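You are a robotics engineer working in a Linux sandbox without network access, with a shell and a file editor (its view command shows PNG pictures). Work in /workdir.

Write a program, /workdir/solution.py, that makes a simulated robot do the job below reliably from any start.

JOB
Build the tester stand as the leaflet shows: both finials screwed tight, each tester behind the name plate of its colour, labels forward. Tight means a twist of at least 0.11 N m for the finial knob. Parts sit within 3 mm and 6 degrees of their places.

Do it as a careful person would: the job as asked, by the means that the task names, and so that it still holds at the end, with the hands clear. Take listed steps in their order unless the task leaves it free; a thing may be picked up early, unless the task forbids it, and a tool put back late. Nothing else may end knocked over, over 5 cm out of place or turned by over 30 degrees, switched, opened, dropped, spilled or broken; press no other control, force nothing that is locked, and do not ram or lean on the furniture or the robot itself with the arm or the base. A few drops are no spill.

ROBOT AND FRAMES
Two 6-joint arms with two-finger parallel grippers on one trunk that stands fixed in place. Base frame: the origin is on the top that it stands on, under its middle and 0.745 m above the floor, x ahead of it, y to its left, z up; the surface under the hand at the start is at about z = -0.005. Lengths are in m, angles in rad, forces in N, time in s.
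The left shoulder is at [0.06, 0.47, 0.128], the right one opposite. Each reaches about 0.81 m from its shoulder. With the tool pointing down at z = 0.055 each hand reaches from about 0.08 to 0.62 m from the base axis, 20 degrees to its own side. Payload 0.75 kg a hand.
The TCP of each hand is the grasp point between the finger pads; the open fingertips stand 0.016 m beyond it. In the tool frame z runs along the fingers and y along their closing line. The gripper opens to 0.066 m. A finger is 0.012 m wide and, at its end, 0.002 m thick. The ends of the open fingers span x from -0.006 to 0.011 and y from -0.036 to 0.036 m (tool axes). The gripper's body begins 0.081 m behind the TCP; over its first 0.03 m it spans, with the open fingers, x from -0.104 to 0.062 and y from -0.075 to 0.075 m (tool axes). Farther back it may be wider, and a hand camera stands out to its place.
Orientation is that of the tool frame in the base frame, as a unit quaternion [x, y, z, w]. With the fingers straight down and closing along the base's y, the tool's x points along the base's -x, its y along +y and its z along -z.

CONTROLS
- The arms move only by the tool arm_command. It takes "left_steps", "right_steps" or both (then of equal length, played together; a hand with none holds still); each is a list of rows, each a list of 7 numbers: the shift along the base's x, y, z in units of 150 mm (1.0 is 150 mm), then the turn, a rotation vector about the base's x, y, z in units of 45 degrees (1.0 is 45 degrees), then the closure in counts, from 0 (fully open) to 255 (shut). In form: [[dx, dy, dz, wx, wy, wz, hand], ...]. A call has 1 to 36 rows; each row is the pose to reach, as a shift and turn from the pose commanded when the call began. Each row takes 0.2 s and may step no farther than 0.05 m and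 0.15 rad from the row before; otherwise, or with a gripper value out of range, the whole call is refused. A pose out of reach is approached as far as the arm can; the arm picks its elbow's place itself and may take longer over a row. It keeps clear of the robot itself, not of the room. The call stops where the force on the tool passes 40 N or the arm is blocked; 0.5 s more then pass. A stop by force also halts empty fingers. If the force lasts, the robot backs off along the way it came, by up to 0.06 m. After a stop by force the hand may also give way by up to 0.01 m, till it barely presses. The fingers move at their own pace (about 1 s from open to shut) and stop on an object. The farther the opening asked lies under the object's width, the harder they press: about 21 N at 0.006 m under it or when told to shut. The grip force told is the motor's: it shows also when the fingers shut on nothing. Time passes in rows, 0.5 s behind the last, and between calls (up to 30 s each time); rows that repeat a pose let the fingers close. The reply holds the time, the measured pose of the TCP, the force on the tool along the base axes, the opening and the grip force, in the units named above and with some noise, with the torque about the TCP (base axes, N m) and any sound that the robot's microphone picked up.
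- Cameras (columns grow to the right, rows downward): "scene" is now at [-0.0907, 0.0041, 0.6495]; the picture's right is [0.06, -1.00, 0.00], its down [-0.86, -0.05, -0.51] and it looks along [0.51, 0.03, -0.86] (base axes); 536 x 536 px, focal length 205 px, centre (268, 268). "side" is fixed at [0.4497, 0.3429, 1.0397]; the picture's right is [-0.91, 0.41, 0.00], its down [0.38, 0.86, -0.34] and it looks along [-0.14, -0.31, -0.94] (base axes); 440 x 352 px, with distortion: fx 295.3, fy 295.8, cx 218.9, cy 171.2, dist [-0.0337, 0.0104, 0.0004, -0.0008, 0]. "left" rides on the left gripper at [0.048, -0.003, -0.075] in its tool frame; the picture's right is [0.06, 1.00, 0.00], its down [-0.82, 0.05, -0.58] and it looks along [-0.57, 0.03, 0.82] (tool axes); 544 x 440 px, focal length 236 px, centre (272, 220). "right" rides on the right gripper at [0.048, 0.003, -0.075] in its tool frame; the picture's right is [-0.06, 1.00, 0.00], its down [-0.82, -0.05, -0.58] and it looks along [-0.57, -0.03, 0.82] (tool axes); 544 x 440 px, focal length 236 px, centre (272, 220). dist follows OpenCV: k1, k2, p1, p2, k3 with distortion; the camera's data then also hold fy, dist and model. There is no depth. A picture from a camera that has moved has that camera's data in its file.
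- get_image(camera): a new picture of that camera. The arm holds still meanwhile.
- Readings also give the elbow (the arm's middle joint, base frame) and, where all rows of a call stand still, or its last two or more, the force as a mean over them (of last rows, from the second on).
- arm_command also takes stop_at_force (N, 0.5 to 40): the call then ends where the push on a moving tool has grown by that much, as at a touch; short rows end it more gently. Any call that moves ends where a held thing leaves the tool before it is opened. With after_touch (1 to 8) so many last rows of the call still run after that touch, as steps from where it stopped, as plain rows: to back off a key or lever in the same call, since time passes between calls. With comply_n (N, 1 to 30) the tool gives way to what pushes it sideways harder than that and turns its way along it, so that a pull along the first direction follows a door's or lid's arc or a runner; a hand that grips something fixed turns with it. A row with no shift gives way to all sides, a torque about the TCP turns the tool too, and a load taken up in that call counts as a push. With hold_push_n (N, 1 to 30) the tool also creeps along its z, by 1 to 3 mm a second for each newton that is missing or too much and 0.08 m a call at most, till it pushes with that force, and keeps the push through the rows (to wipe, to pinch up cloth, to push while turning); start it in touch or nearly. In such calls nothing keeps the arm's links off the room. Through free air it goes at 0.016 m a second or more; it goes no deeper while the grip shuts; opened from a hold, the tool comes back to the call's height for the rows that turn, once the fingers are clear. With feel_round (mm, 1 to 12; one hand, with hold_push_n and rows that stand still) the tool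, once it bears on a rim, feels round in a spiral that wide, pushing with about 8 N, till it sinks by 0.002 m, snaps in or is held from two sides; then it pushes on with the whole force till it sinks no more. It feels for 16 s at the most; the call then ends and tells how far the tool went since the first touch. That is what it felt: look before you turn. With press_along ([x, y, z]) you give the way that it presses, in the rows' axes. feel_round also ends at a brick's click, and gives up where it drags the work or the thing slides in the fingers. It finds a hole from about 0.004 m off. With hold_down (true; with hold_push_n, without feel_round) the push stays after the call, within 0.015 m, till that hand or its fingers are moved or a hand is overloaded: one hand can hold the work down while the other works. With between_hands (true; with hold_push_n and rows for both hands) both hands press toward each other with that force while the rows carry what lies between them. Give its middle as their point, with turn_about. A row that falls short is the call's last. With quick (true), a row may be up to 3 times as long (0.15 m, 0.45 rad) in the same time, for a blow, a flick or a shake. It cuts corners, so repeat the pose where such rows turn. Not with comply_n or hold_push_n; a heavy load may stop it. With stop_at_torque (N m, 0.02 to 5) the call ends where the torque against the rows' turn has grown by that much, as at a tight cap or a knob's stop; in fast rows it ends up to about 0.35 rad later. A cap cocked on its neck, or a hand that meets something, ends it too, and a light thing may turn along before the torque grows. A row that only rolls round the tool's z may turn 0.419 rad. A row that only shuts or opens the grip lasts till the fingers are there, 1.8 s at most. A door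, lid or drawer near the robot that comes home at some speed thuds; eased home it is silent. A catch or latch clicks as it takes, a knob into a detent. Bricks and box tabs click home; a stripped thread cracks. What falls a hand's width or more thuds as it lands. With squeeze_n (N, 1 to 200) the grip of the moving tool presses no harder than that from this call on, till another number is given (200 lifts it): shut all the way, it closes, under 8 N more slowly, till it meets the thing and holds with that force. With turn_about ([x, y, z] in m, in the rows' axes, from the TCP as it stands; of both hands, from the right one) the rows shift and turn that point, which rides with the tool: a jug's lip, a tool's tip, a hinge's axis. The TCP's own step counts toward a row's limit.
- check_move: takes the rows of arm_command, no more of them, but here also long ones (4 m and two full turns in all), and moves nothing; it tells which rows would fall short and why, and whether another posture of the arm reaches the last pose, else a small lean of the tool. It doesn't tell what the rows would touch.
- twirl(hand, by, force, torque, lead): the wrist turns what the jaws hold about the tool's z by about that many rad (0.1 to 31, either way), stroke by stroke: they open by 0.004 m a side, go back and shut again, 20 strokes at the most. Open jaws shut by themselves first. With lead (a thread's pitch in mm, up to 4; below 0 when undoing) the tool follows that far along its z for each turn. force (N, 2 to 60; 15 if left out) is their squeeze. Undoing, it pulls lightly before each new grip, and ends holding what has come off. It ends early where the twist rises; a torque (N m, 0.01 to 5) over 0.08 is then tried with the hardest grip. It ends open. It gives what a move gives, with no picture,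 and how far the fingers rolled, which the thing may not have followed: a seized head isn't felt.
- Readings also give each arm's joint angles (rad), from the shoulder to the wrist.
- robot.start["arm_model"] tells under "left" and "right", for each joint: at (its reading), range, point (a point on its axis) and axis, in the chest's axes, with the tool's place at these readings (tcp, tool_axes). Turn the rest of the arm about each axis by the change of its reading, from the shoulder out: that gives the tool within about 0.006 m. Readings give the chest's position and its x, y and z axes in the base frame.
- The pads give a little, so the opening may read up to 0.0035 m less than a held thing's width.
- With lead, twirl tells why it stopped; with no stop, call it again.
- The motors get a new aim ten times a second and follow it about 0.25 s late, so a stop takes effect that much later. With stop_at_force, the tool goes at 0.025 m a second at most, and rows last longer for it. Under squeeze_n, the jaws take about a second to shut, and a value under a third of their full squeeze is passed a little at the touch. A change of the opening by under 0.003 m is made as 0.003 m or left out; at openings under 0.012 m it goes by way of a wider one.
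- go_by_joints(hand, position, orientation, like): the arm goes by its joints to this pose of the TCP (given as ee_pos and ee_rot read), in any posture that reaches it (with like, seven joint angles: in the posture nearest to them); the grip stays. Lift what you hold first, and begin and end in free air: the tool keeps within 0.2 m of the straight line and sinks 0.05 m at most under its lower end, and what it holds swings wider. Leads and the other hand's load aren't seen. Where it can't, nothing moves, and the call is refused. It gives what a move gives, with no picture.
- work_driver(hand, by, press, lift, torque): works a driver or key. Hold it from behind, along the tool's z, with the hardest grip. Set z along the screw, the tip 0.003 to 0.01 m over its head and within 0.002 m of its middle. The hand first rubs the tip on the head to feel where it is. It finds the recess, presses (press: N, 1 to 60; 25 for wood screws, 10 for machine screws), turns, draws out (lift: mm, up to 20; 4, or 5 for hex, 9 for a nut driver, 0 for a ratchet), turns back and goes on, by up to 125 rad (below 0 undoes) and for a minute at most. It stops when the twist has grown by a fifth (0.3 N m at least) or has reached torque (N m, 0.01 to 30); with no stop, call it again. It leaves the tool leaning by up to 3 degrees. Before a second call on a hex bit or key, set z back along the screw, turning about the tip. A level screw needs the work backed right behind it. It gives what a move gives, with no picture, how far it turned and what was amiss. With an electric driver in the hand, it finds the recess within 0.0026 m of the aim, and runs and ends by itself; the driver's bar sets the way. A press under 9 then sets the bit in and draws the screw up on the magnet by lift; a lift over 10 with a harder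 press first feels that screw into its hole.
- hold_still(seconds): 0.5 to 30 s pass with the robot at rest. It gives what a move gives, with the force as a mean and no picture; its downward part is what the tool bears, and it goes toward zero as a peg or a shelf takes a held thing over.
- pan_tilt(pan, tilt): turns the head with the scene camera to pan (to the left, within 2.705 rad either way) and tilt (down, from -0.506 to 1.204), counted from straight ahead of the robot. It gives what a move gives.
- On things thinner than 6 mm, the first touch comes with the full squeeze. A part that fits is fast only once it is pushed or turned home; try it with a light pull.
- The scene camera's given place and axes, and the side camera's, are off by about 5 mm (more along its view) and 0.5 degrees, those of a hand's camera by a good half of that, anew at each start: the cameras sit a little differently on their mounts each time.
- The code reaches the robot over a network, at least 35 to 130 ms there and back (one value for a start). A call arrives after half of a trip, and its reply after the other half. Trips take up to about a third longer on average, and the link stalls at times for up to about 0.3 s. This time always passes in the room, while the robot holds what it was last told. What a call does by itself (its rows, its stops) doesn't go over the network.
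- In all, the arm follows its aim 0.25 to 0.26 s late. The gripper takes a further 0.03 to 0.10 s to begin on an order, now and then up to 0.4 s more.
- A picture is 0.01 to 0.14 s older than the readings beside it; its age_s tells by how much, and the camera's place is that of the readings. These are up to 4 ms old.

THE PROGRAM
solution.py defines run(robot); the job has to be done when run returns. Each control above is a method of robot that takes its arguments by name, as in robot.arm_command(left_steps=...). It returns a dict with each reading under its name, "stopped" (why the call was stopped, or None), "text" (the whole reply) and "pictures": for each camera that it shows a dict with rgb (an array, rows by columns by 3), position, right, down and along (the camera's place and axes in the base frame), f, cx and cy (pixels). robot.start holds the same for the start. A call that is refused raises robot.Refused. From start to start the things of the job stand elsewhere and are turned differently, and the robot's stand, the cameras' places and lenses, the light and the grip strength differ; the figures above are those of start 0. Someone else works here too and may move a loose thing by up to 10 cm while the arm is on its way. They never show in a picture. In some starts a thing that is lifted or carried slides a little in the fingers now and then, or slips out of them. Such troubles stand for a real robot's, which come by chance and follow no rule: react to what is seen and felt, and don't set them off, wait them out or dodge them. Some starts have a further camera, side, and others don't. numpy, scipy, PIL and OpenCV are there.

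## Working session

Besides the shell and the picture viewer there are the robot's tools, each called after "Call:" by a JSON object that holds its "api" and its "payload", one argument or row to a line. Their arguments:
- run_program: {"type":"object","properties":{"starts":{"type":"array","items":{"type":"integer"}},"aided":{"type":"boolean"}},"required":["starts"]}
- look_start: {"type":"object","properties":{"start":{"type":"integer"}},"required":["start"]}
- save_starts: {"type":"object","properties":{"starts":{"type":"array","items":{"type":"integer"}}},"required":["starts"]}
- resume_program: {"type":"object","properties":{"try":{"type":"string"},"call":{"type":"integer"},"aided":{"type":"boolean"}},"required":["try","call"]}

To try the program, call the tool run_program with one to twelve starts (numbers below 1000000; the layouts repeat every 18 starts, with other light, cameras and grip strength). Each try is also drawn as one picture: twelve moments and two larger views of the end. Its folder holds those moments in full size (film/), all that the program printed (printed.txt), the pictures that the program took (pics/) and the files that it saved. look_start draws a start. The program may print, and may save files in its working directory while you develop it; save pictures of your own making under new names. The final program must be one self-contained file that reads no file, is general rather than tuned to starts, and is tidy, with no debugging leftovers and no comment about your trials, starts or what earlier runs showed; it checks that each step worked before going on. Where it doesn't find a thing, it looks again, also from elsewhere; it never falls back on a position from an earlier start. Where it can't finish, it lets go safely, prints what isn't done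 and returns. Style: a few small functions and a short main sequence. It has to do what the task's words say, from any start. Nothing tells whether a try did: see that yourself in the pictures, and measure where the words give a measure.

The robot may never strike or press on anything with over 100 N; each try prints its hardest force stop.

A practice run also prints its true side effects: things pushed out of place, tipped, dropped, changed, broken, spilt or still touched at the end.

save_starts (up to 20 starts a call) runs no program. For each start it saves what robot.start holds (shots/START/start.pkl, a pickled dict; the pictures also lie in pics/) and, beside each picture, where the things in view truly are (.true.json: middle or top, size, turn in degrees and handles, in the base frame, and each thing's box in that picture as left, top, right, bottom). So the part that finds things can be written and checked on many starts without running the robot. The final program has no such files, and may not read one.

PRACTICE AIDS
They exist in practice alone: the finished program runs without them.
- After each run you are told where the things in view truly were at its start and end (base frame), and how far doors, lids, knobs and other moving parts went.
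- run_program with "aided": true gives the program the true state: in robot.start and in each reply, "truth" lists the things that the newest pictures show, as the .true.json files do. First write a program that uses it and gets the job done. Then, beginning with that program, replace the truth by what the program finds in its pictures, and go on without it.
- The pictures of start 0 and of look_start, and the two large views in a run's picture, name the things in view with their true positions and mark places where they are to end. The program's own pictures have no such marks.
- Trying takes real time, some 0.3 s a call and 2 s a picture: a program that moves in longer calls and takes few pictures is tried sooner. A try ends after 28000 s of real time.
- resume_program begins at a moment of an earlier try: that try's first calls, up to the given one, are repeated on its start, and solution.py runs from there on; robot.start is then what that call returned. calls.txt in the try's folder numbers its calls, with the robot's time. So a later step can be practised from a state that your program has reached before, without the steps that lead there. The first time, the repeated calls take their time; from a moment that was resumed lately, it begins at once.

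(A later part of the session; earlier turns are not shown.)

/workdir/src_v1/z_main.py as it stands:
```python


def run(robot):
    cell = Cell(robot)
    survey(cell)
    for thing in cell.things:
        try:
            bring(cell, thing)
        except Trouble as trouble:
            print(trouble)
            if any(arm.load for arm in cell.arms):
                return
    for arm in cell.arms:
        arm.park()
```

```bash
cd /workdir && cat src/g_finding.py src/h_survey.py
```

```text
# ---------------------------------------------------------------- finding things

TRAY_SLOTS = {POST: ("right", [(-75, 100), (75, 100)]), HEADER: ("left", [(0, 106)]),
              PLATE: ("left", [(-72, -41), (0, -41), (72, -41), (-40, -106), (40, -106)])}
IN_SLOT = spread([1.5, 1.5, 0.5], [1, 1, 0.7])


def best_fit(shape, guesses, views, slack, screens=()):
    return max((Fit(shape, guess, views, slack, screens) for guess in guesses), key=lambda fit: fit.quality)


def find_large(shape, view, around, reach, angles, height_slack=0.):
    """The best fit of an upright shape within reach of a point."""
    poses, shifts = [shift(*around) @ turn(z=angle) for angle in angles], grid(reach, 6)
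    scores = sweep(shape, poses, shifts, [view], 0.7, 200)
    guesses = [shift(*shifts[scores[i].argmax()]) @ poses[i] for i in np.argsort(-scores.max(1))[:6]]
    return best_fit(shape, guesses, [view], spread([4, 4, height_slack], [0, 0, 2]))


def surface_height(cell, points, *but):
    """Height of the table, mat, plinth or riser under each point."""
    height = np.full(len(points), cell.table)
    for shape, pose in cell.solids(*but):
        if shape in (PLINTH, RISER, *MATS.values()):
            over = shape.distance(apply(inv(pose), points) * [1, 1, 0] + shape.middle) < 0
            height[over] = np.maximum(height[over], pose[2, 3] + 2 * shape.middle[2])
    return height


def resting(shape, attitude):
    """The pose in which a shape rests on the origin in this attitude."""
    x, y, _ = apply(attitude, shape.middle)
    return shift(-x, -y, -apply(attitude, shape.points)[:, 2].min()) @ attitude


def attitudes(shape, step):
    """The ways in which a shape can stand, and those in which it can lie."""
    headings = [turn(z=angle) for angle in range(0, 360, step)]
    standing = {TESTER: [turn()], CUP: [turn()], FINIAL: [turn(), turn(x=180)], RISER: headings, POST: headings}
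    rolls = (90,) if shape in ROUND else (0, 90) if shape is POST else (0,)
    return standing.get(shape, []), [level @ turn(x=-90) @ turn(z=roll) for level, roll in product(headings, rolls)]


def looseness(shape, pose, mm):
    """The slack of a thing that rests at a pose: it slides and swivels, but hardly tilts."""
    up = abs(pose[2, :3])
    return spread(mm - up * (mm - 1), (1 + 3 * up) * [1, 1, shape not in ROUND])


def likely_poses(cell, thing, poses, views):
    """The four shifts of these poses over the table that the views bear out best."""
    step, blur = (3, 0.7) if thing.shape.radius < 30 else (4, 1.5)
    found = []
    for tile in grid((288, 528), 96) + (320, -20, 0):
        shifts = tile + grid(48, step)
        shifts[:, 2] = surface_height(cell, shifts)
        scores = sweep(thing.shape, poses, shifts, views, blur, 40, cell.solids(), [thing.hue])
        found.append(np.c_[scores.max(0), scores.argmax(0), shifts])
    found = np.vstack(found)
    for _ in range(4):
        best = found[found[:, 0].argmax()]
        yield shift(*best[2:]) @ poses[int(best[1])]
        found = found[norm(found[:, 2:4] - best[2:4], axis=1) > 20]


def showing(cell, thing, pose, views):
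    """The nearest views that would show the thing at this pose."""
    core = apply(pose, thing.shape.core)
    views = [view for view in views if view.sees(core, cell.solids(thing)).mean() > 0.4]
    return sorted(views, key=lambda view: norm(view.pose[:3, 3] - core[0]))[:6]


def confirm(cell, thing, guesses, views, slack=None):
    """Takes the guess for the thing's pose at which outline and colour fit best, if they fit."""
    best = 0.4
    for guess in guesses:
        near, loose = showing(cell, thing, guess, views), looseness(thing.shape, guess, 2.5) if slack is None else slack
        fit = Fit(thing.shape, guess, near, loose, cell.solids(thing), guess @ shift(*thing.shape.middle * (slack is None)))
        colour = sum(view.likeness(apply(fit.pose, [thing.shape.core]), thing.hue)[0] for view in near) / (len(near) + 0.1)
        log("   ", thing.name, "colour %.2f q %.2f" % (colour, fit.quality), len(near), fit.pose[:3, 3], fit.pose[2, 2].round(2))  # LOG
        if fit.quality * min(1, colour / 0.35) > best:
            best, thing.pose = fit.quality * min(1, colour / 0.35), fit.pose
    return best > 0.4


def find_loose(cell, thing, views):
    """Looks all over the table for a thing that stands or lies loose."""
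    shape = thing.shape
    for group in filter(None, attitudes(shape, 10)):
        guesses = list(likely_poses(cell, thing, [resting(shape, one) for one in group], views))
        if confirm(cell, thing, guesses + [guess @ turn(z=180) for guess in guesses if shape is RISER], views):
            if shape is FINIAL:
                middle, (standing, lying) = shift(*apply(thing.pose, shape.middle)), attitudes(shape, 20)
                confirm(cell, thing, [shift(z=z) @ middle @ one @ shift(*-shape.middle) for one, z in
                                      [*product(standing, (-5, 0, 5)), *product(lying, [0])]], views)
            return True
    return False


def find(cell, thing, views):
    """Looks for a thing in the slots of its tray, in its seat and loose."""
    side, slots = TRAY_SLOTS.get(thing.shape, ("left", []))
    spots = [Spot(dict(cell.scenery)[MATS[side]] @ shift(x, y, 14 - SLOT_DEPTH), SLOT_DEPTH, None) for x, y in slots]
    spots += [thing.seat] if thing.base.pose is not None else []
    taken = [pose[:3, 3] for shape, pose in cell.solids() if shape is thing.shape]
    spots = [spot for spot in spots if all(norm(spot.pose[:3, 3] - place) > 15 for place in taken)]
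    if confirm(cell, thing, [spot.pose for spot in spots], views, IN_SLOT):
        _, thing.sunk, thing.holder = min(spots, key=lambda spot: norm(spot.pose - thing.pose))
    elif not find_loose(cell, thing, views):
        return
    if thing.shape is TESTER and is_upright(thing.pose):
        thing.pose = thing.pose @ turn(z=read_label(cell, thing, thing.pose, views))


def read_label(cell, tester, pose, views):
    """The angle about its axis from a tester's front, at this pose, to where the views show its label."""
    angles = np.arange(-180, 180, 1.)
    outward = np.c_[np.sin(angles * DEG), -np.cos(angles * DEG), 0 * angles]
    points = apply(pose, 15 * outward[:, None] + np.outer([14, 17, 57, *range(28, 50, 3)], [0, 0, 1]))
    pale = 1e-5 * np.cos(angles * DEG)
    for view in views:
        eye = apply(inv(pose), view.pose[:3, 3]) - [0, 0, 40]
        facing = (outward * unit(eye * [1, 1, 0] - 15 * outward)).sum(1)
        seen = view.sees(points.reshape(-1, 3), cell.solids(tester)).reshape(len(angles), -1) & (facing > 0.5)[:, None]
        if seen[:, :3].sum() > 20:
            saturation = view.colours(points)[1]
            paleness = np.clip(1.5 - 3 * saturation / np.percentile(saturation[:, :3][seen[:, :3]], 70), -1, 1)
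            pale += (seen * paleness)[:, 3:].mean(1) * (facing - 0.5) * norm(eye[:2]) * 1e4 / norm(eye) ** 3
    score = (np.cos((angles[:, None] - angles) * DEG) > np.cos(LABEL_SPAN * DEG)) @ pale
    return angles[score.argmax()]


def track(cell, thing, views, slack):
    """Corrects a thing's pose from views that show enough of it."""
    fit = Fit(thing.shape, thing.pose, views, slack, cell.solids(thing) + cell.loads())
    if fit.quality > 0.45 and fit.count > 40:
        cell.move(thing, fit.pose)
        return True
    return False


def align(cell, view):
    """Corrects a view's camera so that it shows the plinth where that is known to be."""
    fit = Fit(PLINTH, cell.plinth.pose, [view], spread(2, 0.3), cell.solids(cell.plinth) + cell.loads(), view.pose)
    if fit.quality > 0.45 and fit.count > 40:
        view.correct(cell.plinth.pose @ inv(fit.pose) @ view.pose)
        return True
    return False


# ---------------------------------------------------------------- the first look round

# Camera stands: distance, swing, tilt and roll, after the point looked at where there is one.
CALIBRATION_STANDS = [(340, 0, 10, 0), (340, 50, 15, 0), (350, -50, 20, 30), (360, 0, 25, -80), (330, 0, 10, 110), (380, 20, 35, 10)]
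SURVEY_STANDS = {
    "left": [((300, 260, 0), 350, 30, 0), ((300, 260, 0), 350, -30, 0), ((450, 200, 0), 370, 20, 10)],
    "right": [((200, -230, 0), 350, 20, -20), ((420, -230, 0), 360, -20, 0), ((480, -380, 0), 370, 0, 5),
              ((330, -330, 0), 350, 60, -5), ((300, -450, 0), 370, -80, 10), ((330, -300, 0), 400, -70, 22)]}
FACING_ROBOT = range(-120, -59, 2)


def find_plinth(cell):
    """Finds the plinth roughly in the head's picture, which it returns."""
    for pan in (0., 0.3, -0.3):
        view = cell.overview(pan)
        fit = find_large(PLINTH, view, (300, 0, -5), (170, 200), range(0, 360, 5), height_slack=6)
        if fit.quality > 0.5:
            cell.move(cell.plinth, fit.pose)
            return view
    raise Trouble("the plinth is not to be seen")


def sight_plinth(cell, view, slack):
    fit = Fit(PLINTH, cell.plinth.pose, [view], slack, frame=view.pose)
    if fit.quality < 0.55 or fit.count < 120:
        return []
    doubt = inv(fit.information + 1e-6 * np.eye(6)) + np.diag(spread(0.3, 0.06) ** 2)
    return [(view, inv(fit.pose) @ view.pose, np.linalg.cholesky(inv(doubt)).T)]


def calibrate(cell, sightings):
    """Solves for the arms' errors and the plinth's pose from (view, camera on plinth, weights)."""
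    start = cell.plinth.pose

    def misfit(unknown):
        for arm, share in zip(cell.arms, unknown[4:].reshape(2, -1)):
            arm.links.errors = share * ERROR_SIZES
        cell.plinth.pose = start @ shift(*unknown[:3] * 30) @ turn(z=unknown[3] * 3)
        return np.concatenate([unknown] + [weights @ untwist(inv(view.arm.camera(view.q)) @ cell.plinth.pose @ seen)
                                           for view, seen, weights in sightings])

    known = np.concatenate([np.zeros(4)] + [arm.links.errors / ERROR_SIZES for arm in cell.arms])
    return misfit(least_squares(misfit, known, method="lm", max_nfev=200).x)[len(known):].reshape(-1, 6)


def look_round(cell):
    """Calibrates both arms on the plinth and returns their views of the whole table."""
    sightings, views = [], []
    for arm in cell.arms:
        for stand in CALIBRATION_STANDS * 2:
            if sum(view.arm is arm for view, *_ in sightings) < len(CALIBRATION_STANDS):
                views.append(arm.look_at(apply(cell.plinth.pose, PLINTH.middle * 2), *stand))
                sightings += sight_plinth(cell, views[-1], spread(8, 3.5))
                calibrate(cell, sightings)
        for target, *stand in SURVEY_STANDS[arm.side]:
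            views.append(arm.look_at(target, *stand))
            sightings += sight_plinth(cell, views[-1], spread(3, 0.7))
        arm.park()
        tops = [sample(view.rgb, view.project(apply(view.pose @ inv(seen), [grid((120, 80), 10) + [0, 0, 32]])))[0]
                for view, seen, _ in sightings if view.arm is arm]
        if len(tops) < 5:
            raise Trouble(f"the {arm.side} camera does not make out the plinth")
        arm.white = np.percentile(np.vstack(tops[:5]), 60, axis=0).astype(np.float32)
    log("calibration", calibrate(cell, sightings).std(1).round(1))  # LOG
    calibrate(cell, sightings)
    for view in views:
        view.correct(view.arm.camera(view.q))
    return views


def survey(cell):
    """Finds the furniture and the parts; a part that is not found keeps no pose."""
    cell.scenery = cell.body + [(UNEXPLORED, shift())]
    for arm in cell.arms:
        arm.follow([arm.q + [0, -0.2, 0.15, 0, -0.05, 0]], step=20)
    for arm in cell.arms:
        arm.park()
    overview = find_plinth(cell)
    first_guess = cell.plinth.pose
    table = find_large(TABLE, overview, (310, 0, first_guess[2, 3]), (120, 160), range(-105, -74)).pose
    cell.scenery.append((WALLS, table))
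    views = look_round(cell)
    correction = cell.plinth.pose @ inv(first_guess)
    overview.correct(correction @ overview.pose)
    cell.scenery, cell.table = cell.body + [(WALLS, correction @ table)], cell.plinth.pose[2, 3]
    for shape, x, y in ((LEAFLET, 530, 0), (MATS["left"], 330, 270), (MATS["right"], 330, -290)):
        rough = find_large(shape, overview, (x, y, cell.table), 150, FACING_ROBOT)
        cell.scenery.append((shape, Fit(shape, rough.pose, views, spread([5, 5, 0], [0, 0, 1]), cell.solids()).pose))
    find_missing(cell, views)
    log('SURVEY', cell)  # LOG


def find_missing(cell, views):
    for thing in sorted(cell.things, key=lambda thing: -thing.shape.radius):
        if thing.pose is None:
            find(cell, thing, views)


def take_stock(cell):
    """Looks at the whole table afresh, and finds what is lost or no longer where it was."""
    views = []
    for arm in cell.arms:
        arm.other.park()
        stands = [(apply(cell.plinth.pose, (0, 0, 60)), 340, swing, 20) for swing in (-45, 0, 45)] + SURVEY_STANDS[arm.side]
        stands += [(thing.last_known, 290, swing, 10) for thing, swing in product(cell.things, (-50, 50))
                   if thing.pose is None and thing.last_known[1] * arm.sign > -80][:4]
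        views += [arm.look_at(target + RNG.normal(size=3) * 15, *stand) for target, *stand in stands]
        arm.park()
    if not track(cell, cell.plinth, views, spread([3, 3, 1], [0, 0, 1])):
        find_plinth(cell)
        if not track(cell, cell.plinth, views, spread(8, [0, 0, 2])):
            raise Trouble("the plinth is not to be seen")
    for thing in cell.things[1:]:
        if thing.pose is not None and showing(cell, thing, thing.pose, views):
            if not confirm(cell, thing, [thing.pose], views, IN_SLOT if thing.sunk else None):
                cell.lose(thing, thing.pose)
    log("STOCK lost", [t.name for t in cell.things if t.pose is None])  # LOG
    find_missing(cell, views)
    log("STOCK missing", [t.name for t in cell.things if t.pose is None])  # LOG
```

```bash
cd /workdir && cat src/i_planning.py
```

```text
# ---------------------------------------------------------------- choosing a grip

SYMMETRY = {FINIAL: 1, CUP: 1, POST: 180}  # degrees
Move = namedtuple("Move", "risk arm grip spot")


class Grip:
    """The tool's pose on a part. Grips of one kind are the same but for the part's symmetry."""

    def __init__(self, shape, point, azimuth, tilt, width, cost, beyond=0):
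        self.pose = shift(*point) @ pointing(azimuth, tilt) @ shift(z=-beyond)
        self.tilt, self.width, self.cost = tilt, width, cost
        self.kind = (point, tilt, width, azimuth % SYMMETRY.get(shape, 360))


def grips(shape, points, azimuths, tilts, width, cost=0., beyond=0):
    """Grips at the given points; the first point and the first tilt are the best."""
    found = [Grip(shape, point, azimuth, tilt, width, cost + 2 * points.index(point) + abs(tilt - tilts[0]) / 8, beyond)
             for point, azimuth, tilt in product(points, azimuths, tilts)]
    return [grip for grip in found if PALM.distance(apply(inv(grip.pose), shape.points)).min() > 8]


ACROSS, ALONG, ALL_ROUND = (0, 180), (90, 270), range(0, 360, 15)
FACING_LABEL_EDGE = [90 + side * angle for side in (1, -1) for angle in (30, 45, 60, 75, 90)]
GRIPS = {
    PLINTH: grips(PLINTH, [(0, -12.5, 28)], ACROSS, [-10], 18, beyond=14),
    RISER: grips(RISER, [(0, 0, 27), (0, 0, 37)], ACROSS, [0, 20, -20, 35], 56)
    + grips(RISER, [(0, -17.8, 40)], ACROSS, [0, 15, -20], 20.4, cost=8),
    POST: grips(POST, [(0, 0, 150), (0, 0, 172)], ACROSS, [15, 0, 30, 40, 50, 65, -20, -35, -50], 22)
    + grips(POST, [(0, 0, 150), (0, 0, 172)], ALONG, [15, 0, 30, 50, 65, -30], 18, cost=2),
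    HEADER: grips(HEADER, [(0, 0, 62), (-35, 0, 62), (-70, 0, 62), (35, 0, 62)], ACROSS, [0, 15, 30, -15, -30], 3),
    PLATE: grips(PLATE, [(0, 0, 22)], ALONG, [15, 0, 30, -15, -30], 40, beyond=8)
    + grips(PLATE, [(0, 0, 22)], ACROSS, [0, 20, 35, -20], 3, cost=8, beyond=8),
    FINIAL: grips(FINIAL, [(0, 0, 10), (0, 0, 13)], ALL_ROUND[::2], [0, 25, -25, 50, -40], 24, beyond=9)
    + grips(FINIAL, [(0, 0, 8)], ALL_ROUND[::2], [180, 140, 230], 24, beyond=9)
    + grips(FINIAL, [(0, 0, 8)], ACROSS, [90], 24, beyond=9),
    TESTER: grips(TESTER, [(0, 0, 46)], FACING_LABEL_EDGE, [25, 10, 40, 0, 55, 70], 30, beyond=5)
    + grips(TESTER, [(0, 0, 73)], FACING_LABEL_EDGE, [15, 5, 30], 18, cost=3, beyond=11),
    CUP: grips(CUP, [(0, 0, 42)], ALL_ROUND, [25, 10, 40, 55, 70, -5, -20, -35, -50], 30, beyond=5)
    + grips(CUP, [(0, 0, 30)], ACROSS, [90, 115, 135], 30, beyond=5) + grips(CUP, [(0, 0, 30)], ACROSS, [-90, -115], 30, beyond=5)}
LIFT, RELAY_RISK = 28, 0.15


def way_out(tool):
    return unit(UP - tool[:3, 2])


def backed_off(tool, by=55):
    return shift(*by * way_out(tool)) @ tool


def risk(cell, arm, thing, grip, spot):
    """How cramped it is for the arm to take the thing from a spot or leave it there; infinite if it can't."""
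    tool = spot.pose @ grip.pose
    if tool[2, 2] > -0.3 or abs(tool[2, 1]) > 0.2:
        return np.inf
    stands = [arm.links.joints_for(at, 0) for at in (shift(z=8) @ tool, backed_off(tool), shift(z=spot.depth + LIFT) @ tool)]
    if not all(arm.links.allows(q, margin) for q, margin in zip(stands, (0.1, 0.05, 0.05))):
        return np.inf
    others, width, room = cell.solids(thing), min(grip.width + 14, OPEN), 16
    if cell.gap(hand_solids(tool, width), others, 1) < 1:
        return np.inf
    for q, opening in zip(stands, (width, OPEN, grip.width)):
        room = cell.gap(arm.solids(q, opening), others, room)
    at_ease = sum(arm.links.allows(q, margin) for q in stands for margin in (0.13, 0.2))
    crowded = 20 - clearance(hand_solids(tool, width), cell.body, 20)
    failures = sum(side is arm and norm(difference(tool, failed)[3:]) < 0.4 for side, failed in thing.failed_grips)
    return np.exp((grip.cost + 2 * crowded + 8 * failures - room - at_ease) / 6) if room > 4 else np.inf


def ways(cell, thing, spot, wanted=None):
    """The best move at a spot for each (arm, kind of grip), or for those wanted."""
    best, screwing = {}, spot.holder in cell.posts
    for arm, grip in product(cell.arms, GRIPS[thing.shape]):
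        if (wanted is None or (arm, grip.kind) in wanted) and not (screwing and grip.tilt):
            value = risk(cell, arm, thing, grip, spot)
            if value < best.get((arm, grip.kind), [np.inf])[0]:
                best[arm, grip.kind] = Move(value, arm, grip, spot)
    return best


def resting_spots(cell, thing):
    """Free spots at which a thing can be put down, to be taken anew or by the other hand."""
    on_table = [((x, y, cell.table), None) for x, y in ((130, -230), (50, -230), (70, -150), (400, -60), (370, 0), (110, 220))]
    on_plinth = [(apply(cell.plinth.pose, (x, -30, 32)), cell.plinth) for x in (-110, -37.5, 37.5, 110)]
    upright = [turn(z=angle) for angle in range(0, SYMMETRY.get(thing.shape, 360), 60)]
    choices = list(product(on_table + on_plinth * (thing.shape in (*ROUND, POST)), upright))
    if not is_upright(thing.pose):
        choices += product(on_table[:3], attitudes(thing.shape, 45)[1])
    spots = [Spot(shift(*at) @ resting(thing.shape, pose), 0, holder) for (at, holder), pose in choices]
    if thing.shape is TESTER and is_upright(thing.pose):
        spots += [Spot(thing.pose @ pose, thing.sunk, thing.holder) for pose in upright[1:]]
    if thing.shape in (PLATE, HEADER):
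        spots = [other.seat for other in cell.plates if other.shape is thing.shape]
    for spot in spots:
        level = apply(spot.pose, thing.shape.points)[:, 2].min() + spot.depth + 3
        higher = [(shape, pose) for shape, pose in cell.solids(thing) if apply(pose, shape.points)[:, 2].max() > level]
        if clearance([(thing.shape, spot.pose)], higher, 10) >= 10:
            yield spot


def plan(cell, thing, goal):
    """The next move towards the goal: straight there or, where that is cramped, by way of resting spots."""
    def best(moves):
        return min([(move.risk + onward[key].risk, i) for i, (key, move) in enumerate(moves.items()) if key in onward],
                   default=(np.inf, 0))

    taking, onward = ways(cell, thing, thing.spot), ways(cell, thing, goal)
    log("plan", thing.name, len(taking), len(onward), round(best(taking)[0], 2))  # LOG
    if best(taking)[0] > 3 * RELAY_RISK and taking and thing.shape is not PLINTH:
        for moves in [ways(cell, thing, spot) for spot in resting_spots(cell, thing)] * 2:
            rest = best(moves)[0] + RELAY_RISK
            for key, move in moves.items():
                if move.risk + rest < onward.get(key, [np.inf])[0]:
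                    onward[key] = move._replace(risk=move.risk + rest)
    value, index = best(taking)
    if value == np.inf:
        raise Trouble(f"no hand can bring the {thing.name} to its place")
    key, (_, arm, grip, _) = list(taking.items())[index]
    spot = onward[key].spot
    log("move", arm.side, key[1], round(taking[key].risk, 2), round(value, 2), spot.pose[:3, 3], spot.pose[2, 2].round(1))  # LOG
    return Move(value, arm, grip, spot._replace(pose=spot.pose @ onward[key].grip.pose @ inv(grip.pose)))


def plinth_slide(cell):
    """The free slide and turn of the plinth that best brings its posts within reach; None if none is worth it."""
    def strain(by):
        tops = apply(moved(start, by), [post.at for post in cell.posts])[:, :2]
        reach = cdist(tops, [arm.links.shoulder[:2] for arm in cell.arms])
        too_near = max(0, 165 - cdist(tops, [(-40, 0)]).min())
        off_middle = abs(start[:2, 3] + by[:2] - (225, 0)).sum()
        too_far = max(425, *reach.min(1), reach[:, 0].min()) - 425
        return too_far * (1 + too_far / 30) + 4 * too_near + 0.5 * off_middle + 0.3 * abs(by[5]) / DEG

    def room(by):
        plinth = [(PLINTH, moved(start, by))]
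        return min(clearance(plinth, others, 8), clearance(plinth, [solid for solid in others if solid[0] in ROUND], 24) / 3)

    start, others, stay = cell.plinth.pose, cell.solids(cell.plinth), np.zeros(6)
    slides = [np.r_[by, 0, 0, angle * DEG] for by, angle in product(grid((96, 80), 4) * [2, 1, 1], range(-90, 91, 6))]
    least, worth = min(room(stay) - 1, 7), strain(stay) - 15
    for value, by in sorted(zip(map(strain, slides), slides), key=lambda entry: entry[0]):
        if value < worth and room(by) >= 8 and all(room(by * share) >= least for share in np.linspace(0.9, 0.1, 9)):
            log("plinth slide", by / spread(1, 1), round(value), round(worth))  # LOG
            return by
    return None
```

```bash
cd /workdir && cat src/j_handling.py src/z_main.py
```

```text
# ---------------------------------------------------------------- picking and placing

PECKS = [(0, 0), (0, 0), *circle(0, 0, 0, 1.5, 6)[[0, 3, 1, 4, 2, 5], :2]]
TOUCH_FORCE, SEATING_TORQUE, FINIAL_TORQUE = 9, 0.06, 0.13
STROKE = 2.8  # rad to either side of the last joint's zero
FINIAL_FOOT = 22  # how far a finial's foot stands beyond the tool point as it is screwed
IN_HAND = spread([1.5, 1, 1.5], [1, 2, 1.5])


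def look(cell, eyes, thing, holder):
    """Pictures from these arms' cameras, by which what bears the thing is located anew."""
    views = [arm.photograph() for arm in eyes]
    if holder:
        seen = [track(cell, cell.plinth, views[:1], spread([2, 2, 0.5], [0, 0, 0.5]))] + [align(cell, view) for view in views[1:]]
        if holder is cell.riser:
            seen.append(track(cell, holder, views, spread([1, 1, 0], 0)))
        for post in cell.posts:
            if holder is post or thing is cell.header:
                seen.append(track(cell, post, views, spread([0.7, 0.7, 0], [1, 1, 0])))
        if len(eyes) > 1 and not any(seen):
            raise Trouble(f"the {holder.name} is not where it was")
    return views


def check_resting(cell, eyes, thing):
    """Locates a thing finely from where the hands are; it counts as lost if it isn't there."""
    views = look(cell, eyes, thing, thing.holder)
    if thing is cell.plinth:
        if not track(cell, thing, views, spread([5, 5, 1], [0, 0, 2])):
            raise Trouble("the plinth is not where it was")
    elif not confirm(cell, thing, [thing.pose], views, IN_SLOT if thing.sunk else None):
        cell.lose(thing, thing.pose)
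        raise Trouble(f"the {thing.name} is not where it should be")
    if thing.shape is TESTER and is_upright(thing.pose):
        thing.pose = thing.pose @ turn(z=read_label(cell, thing, thing.pose, views[:1]))
    log("SEEN", thing, thing.pose)  # LOG


def check_held(cell, eyes, holder):
    """Locates the thing that the first arm holds and what it is to go on, in the same pictures."""
    arm, shape = eyes[0], eyes[0].load.shape
    views, tool = look(cell, eyes, arm.load, holder), arm.pose
    firm, slid = (Fit(shape, tool @ arm.grip, views, IN_HAND * wider, cell.solids(), tool) for wider in (1, [4, 1, 4, 2, 5, 3]))
    fit = slid if slid.quality > firm.quality + 0.06 else firm
    if fit.quality < 0.3:
        raise Trouble(f"the {arm.load.name} has shifted in the fingers")
    arm.grip = inv(tool) @ fit.pose @ turn(z=heading(inv(fit.pose) @ tool @ arm.grip) * (shape in ROUND))
    if shape is TESTER:
        spin = read_label(cell, arm.load, tool @ arm.grip, views[:1])
        log("label in hand", spin)  # LOG
        arm.grip = arm.grip @ turn(z=spin * (abs(spin) < 12))
    log("HELD", arm.load, tool @ arm.grip)  # LOG


def grasp(cell, arm, thing, grip):
    """Closes the hand on a thing, unless a close look shows that it needs another grip."""
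    arm.other.park()
    arm.opening, planned = OPEN, thing.pose
    arm.travel(arm.links.joints_for(backed_off(planned @ grip.pose)))
    check_resting(cell, [arm], thing)
    if (abs(difference(thing.pose, planned)) > spread(6, 8)).any():
        return False
    tool = thing.pose @ grip.pose
    arm.opening = min(grip.width + 16, OPEN)
    arm.approach(tool, way=way_out(tool), within=1.2)
    log("at grip", difference(arm.pose, tool) / spread(1, 1))  # LOG
    if norm(difference(arm.pose, tool)[:3]) > 5:
        raise Trouble(f"the hand does not get to the {thing.name}")
    arm.set_fingers(0)
    log("gripped", thing.name, round(arm.width, 1), difference(arm.pose, tool) / spread(1, 1))  # LOG
    if not max(grip.width - 5, 0.7) < arm.width < grip.width + 3:
        raise Trouble(f"the fingers missed the {thing.name}")
    arm.load, arm.grip = thing, shift(y=-(inv(arm.pose) @ tool)[1, 3]) @ inv(arm.pose) @ thing.pose
    return True


def sink(arm, most, step=5):
    """Lowers the hand till it, or what it holds, bears on something."""
    start = arm.pose
    for depth in np.arange(step, most + step, step):
        arm.slide(shift(z=-depth) @ start, step=5)
        log("   sink", depth, difference(arm.pose, start)[:3].round(1), arm.cell.readings[arm.side + "_contact_force"])  # LOG
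        if (arm.pose - start)[2, 3] + depth > 2.5 and arm.cell.readings[arm.side + "_contact_force"][2] > TOUCH_FORCE:
            break
    arm.follow([arm.q])


def bring_observer(arm, goal, depth):
    """Has the other hand's camera watch the place where the held thing goes in, if it can."""
    foot = arm.load.shape.points[arm.load.shape.points[:, 2] == 0]
    seated = goal @ inv(arm.grip)
    room = [solid for tool in (arm.pose, seated, backed_off(seated)) for solid in arm.solids(arm.links.joints_for(tool))]
    if arm.load.shape is FINIAL:
        room += [(PALM, seated @ turn(z=angle)) for angle in range(0, 360, 45)]
    try:
        points = apply(shift(z=depth + 15) @ goal, foot)
        arm.other.look_at([*points, *np.minimum(points, [np.inf, np.inf, 80])], 280 + goal[2, 3] / 4, 25 * arm.other.sign, 35, avoid=room)
        return [arm.other]
    except Trouble:
        return []


def between_posts(cell, goal):
    """The header card's pose between the tops of the posts, which have play in their sockets."""
    left, right = (apply(post.pose, (0, 0, 180))[:2] for post in cell.posts)
    return shift(*(left + right) / 2, goal[2, 3]) @ turn(z=np.arctan2(*(right - left)[::-1]) / DEG)


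def insert(cell, arm, spot):
    """Carries the held thing to a spot and lowers it, again and again till the cameras show it in."""
    thing, (goal, depth, holder) = arm.load, spot
    foot = thing.shape.points[thing.shape.points[:, 2] == 0]
    on_holder = inv(holder.pose) @ goal if holder else None

    def sighted_goal():
        check_held(cell, eyes, holder)
        pose = holder.pose @ on_holder if holder else spot.pose
        return between_posts(cell, pose) if holder and thing is cell.header else pose

    arm.travel(arm.links.joints_for(shift(z=depth + LIFT) @ goal @ inv(arm.grip)))
    eyes = [arm] + (bring_observer(arm, goal, depth) if holder and depth else [])
    for peck in PECKS:
        tool = shift(*peck) @ sighted_goal() @ inv(arm.grip)
        if cell.gap(hand_solids(tool, arm.width), cell.solids(), 0) < -3:
            raise Trouble(f"the {thing.name} sits too far askew in the fingers")
        arm.approach(shift(z=depth + 3.5) @ tool, arm.grip[:3, 3], within=0.6 if depth else 2)
        log("hover", difference(arm.pose @ arm.grip, tool @ arm.grip) / spread(1, 1))  # LOG
        sink(arm, depth + 16, 5 if depth < 30 else 7)
        goal = sighted_goal()
        off = apply(arm.pose @ arm.grip, foot) - apply(goal, foot)
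        aside, above = norm(off[:, :2].mean(0)), off[:, 2].max()
        log("down", thing.name, "aside %.1f above %.1f" % (aside, above), difference(arm.pose @ arm.grip, goal) / spread(1, 1))  # LOG
        if not depth or aside < 4 and above < min(1.5 + depth / 2, 8):
            cell.move(thing, goal)
            thing.sunk, thing.holder = depth, holder
            return eyes
        arm.slide(shift(z=depth + LIFT - above) @ arm.pose, step=8)
    raise Trouble(f"the {thing.name} does not go in")


def over_stud(arm, post, height):
    """The tool, wound back for a stroke, when the foot of its finial is so high over a post."""
    tool = shift(*apply(post.pose, (0, 0, 189 + height + FINIAL_FOOT))) @ pointing(0, 0)
    return tool @ turn(z=(-STROKE - arm.links.joints_for(tool)[5]) / DEG)


def start_thread(cell, arm, post):
    """Turns the held finial on a post's stud till the post follows a light pull to the side."""
    arm.travel(arm.links.joints_for(over_stud(arm, post, STUD_LENGTH + LIFT)))
    eyes = [arm] + bring_observer(arm, over_stud(arm, post, 0) @ arm.grip, STUD_LENGTH)
    for peck in PECKS:
        check_held(cell, eyes, post)
        tool = shift(*peck) @ over_stud(arm, post, STUD_LENGTH - FINIAL_FOOT) @ shift(*-arm.grip[:3, 3])
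        arm.approach(shift(z=3.5) @ tool, arm.grip[:3, 3])
        log("hover", difference(arm.pose, tool) / spread(1, 1), arm.grip[:3, 3])  # LOG
        arm.slide(shift(z=-8) @ arm.pose, step=3)
        arm.roll(STROKE)
        turned = tool @ turn(z=2 * STROKE / DEG)
        for aside in (0, -8):
            arm.slide(shift(*6 * UP + aside * cell.plinth.pose[:3, 1]) @ turned, step=3)
        look(cell, eyes, arm.load, post)
        log("pulled", apply(inv(post.pose) @ arm.pose, arm.grip[:3, 3]), difference(arm.pose, turned)[:3], cell.readings[arm.side + "_contact_force"])  # LOG
        if norm(apply(inv(post.pose) @ arm.pose, arm.grip[:3, 3])[:2]) < 3.5:
            arm.slide(turned, step=3)
            arm.load.pose, arm.load.sunk, arm.load.holder = arm.load.seat
            return eyes
        arm.roll(-STROKE)
        arm.slide(shift(z=16) @ tool, step=5)
    raise Trouble(f"the {arm.load.name} does not catch its thread")


def screw_tight(cell, arm):
    """Runs a finial down stroke by stroke; once it seats, short strokes measure how hard it holds."""
    def twist_after(angle):
        arm.roll(angle)
        return cell.readings[arm.side + "_ft_torque"][2]

    finial, friction, is_seated = arm.load, [], False
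    for _ in range(16):
        arm.set_fingers(38)
        friction.append(-twist_after(-STROKE))
        arm.slide(over_stud(arm, finial.holder, 10))
        look(cell, [arm], finial, finial.holder)
        arm.approach(over_stud(arm, finial.holder, 0), within=1.2)
        arm.set_fingers(0)
        if not is_seated:
            is_seated = arm.roll(STROKE, stop_at_torque=SEATING_TORQUE)
            log("stroke", round(arm.q[5], 2), cell.readings[arm.side + "_ft_torque"][2], apply(inv(finial.pose), arm.pose[:3, 3]), round(arm.width, 1))  # LOG
            continue
        twists = [twist_after(angle - STROKE) for angle in np.arange(0.1, 0.65, 0.06)]
        log("twists", np.round(twists, 2), np.round(friction, 2), apply(inv(finial.pose), arm.pose[:3, 3]), round(arm.width, 1))  # LOG
        if np.mean(twists[-5:]) - np.mean(friction) > FINIAL_TORQUE:
            finial.is_tight = True
            return
    raise Trouble(f"the {finial.name} does not get tight")


def let_go(arm):
    """Opens a little and backs away."""
    arm.load = None
    arm.set_fingers(min(arm.width + 16, OPEN))
    arm.slide(backed_off(arm.pose), step=10, rest=0)
    arm.set_fingers(OPEN)
    arm.trim()


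def transfer(cell, thing, move):
    """Takes a thing to the move's spot or, if it doesn't go in there, back to where it was."""
    arm, origin, eyes = move.arm, thing.spot, [move.arm]
    if thing.holder not in cell.posts:
        thing.sunk, thing.holder, thing.is_tight = 0, None, False
        arm.slide(shift(z=origin.depth + LIFT + 4) @ arm.pose, step=6)
        arm.trim()
        try:
            eyes = start_thread(cell, arm, thing.base) if move.spot.holder in cell.posts else insert(cell, arm, move.spot)
        except Trouble:
            if arm.width > 0.7:
                arm.other.park()
                insert(cell, arm, origin)
                let_go(arm)
            raise
    if thing.holder in cell.posts:
        screw_tight(cell, arm)
    let_go(arm)
    check_resting(cell, eyes, thing)


def bring(cell, thing):
    """Gets a thing into its place, in as many moves as that takes."""
    for _ in range(8):
        log("STATE", cell, thing)  # LOG
        if thing.pose is None:
            raise Trouble(f"the {thing.name} is not to be found")
        if thing.is_done:
            return
        move = plan(cell, thing, thing.seat)
        thing.failed_grips.append((move.arm, thing.pose @ move.grip.pose))
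        if grasp(cell, move.arm, thing, move.grip):
            transfer(cell, thing, move)
        thing.failed_grips.pop()
    raise Trouble(f"the {thing.name} does not come right")


def draw_near(cell, plinth):
    """Slides the plinth, which is too heavy to carry, to where both hands can work on it."""
    for _ in range(4):
        by = plinth_slide(cell)
        if by is None:
            return
        _, arm, grip, (goal, *_) = plan(cell, plinth, Spot(moved(plinth.pose, by), 0, None))
        if grasp(cell, arm, plinth, grip):
            for share in np.linspace(1, 0, 3 + int(abs(by[5]) / (12 * DEG))):
                arm.slide(shift(z=10) @ moved(goal, -by * share) @ inv(arm.grip), step=6)
                plinth.pose = level(arm.pose @ arm.grip, cell.table)
                if track(cell, plinth, [arm.photograph()], spread(4, [2, 2, 4])):
                    plinth.pose = level(plinth.pose, cell.table)
                    arm.grip = arm.grip @ inv(level(arm.pose @ arm.grip, cell.table)) @ plinth.pose
                log("slid", difference(plinth.pose, moved(goal, -by * share)) / spread(1, 1), difference(arm.pose @ arm.grip, plinth.pose) / spread(1, 1), round(arm.width, 1), cell.readings[arm.side + "_contact_force"])  # LOG
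            arm.slide(plinth.pose @ inv(arm.grip), step=6)
            let_go(arm)
            check_resting(cell, [arm], plinth)


def clear_hands(cell):
    """Sets down whatever is still held, and notes what was dropped."""
    for arm in cell.arms:
        if arm.load not in (None, cell.plinth):
            if arm.width > 0.7 and not arm.load.sunk:
                sink(arm, arm.pose[2, 3], 8)
            cell.lose(arm.load, arm.pose)
        if arm.opening < OPEN:
            let_go(arm)


# ---------------------------------------------------------------- the job

def persist(cell, step, thing):
    """Does a step; after a trouble it looks at everything afresh and tries again."""
    for attempt in range(5):
        try:
            if attempt:
                clear_hands(cell)
                take_stock(cell)
            return step(cell, thing)
        except Trouble as trouble:
            print(f"Trouble: {trouble}.")
    raise Trouble(f"the {thing.name} could not be put in its place")


def build(cell):
    survey(cell)
    if any(thing.pose is None for thing in cell.things):
        take_stock(cell)
    persist(cell, draw_near, cell.plinth)
    for _ in range(3):
        for thing in cell.things[1:]:
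            persist(cell, bring, thing)
        take_stock(cell)
        if all(thing.is_done for thing in cell.things[1:]):
            return
    raise Trouble("some parts do not stay in their places")


def run(robot):
    cell = Cell(robot)
    try:
        build(cell)
        print("The stand is built.")
    except Trouble as trouble:
        with suppress(Trouble):
            clear_hands(cell)
            for arm in cell.arms:
                arm.park()
        print(f"Giving up: {trouble}. Not done: {', '.join(t.name for t in cell.things[1:] if not t.is_done)}.")
```

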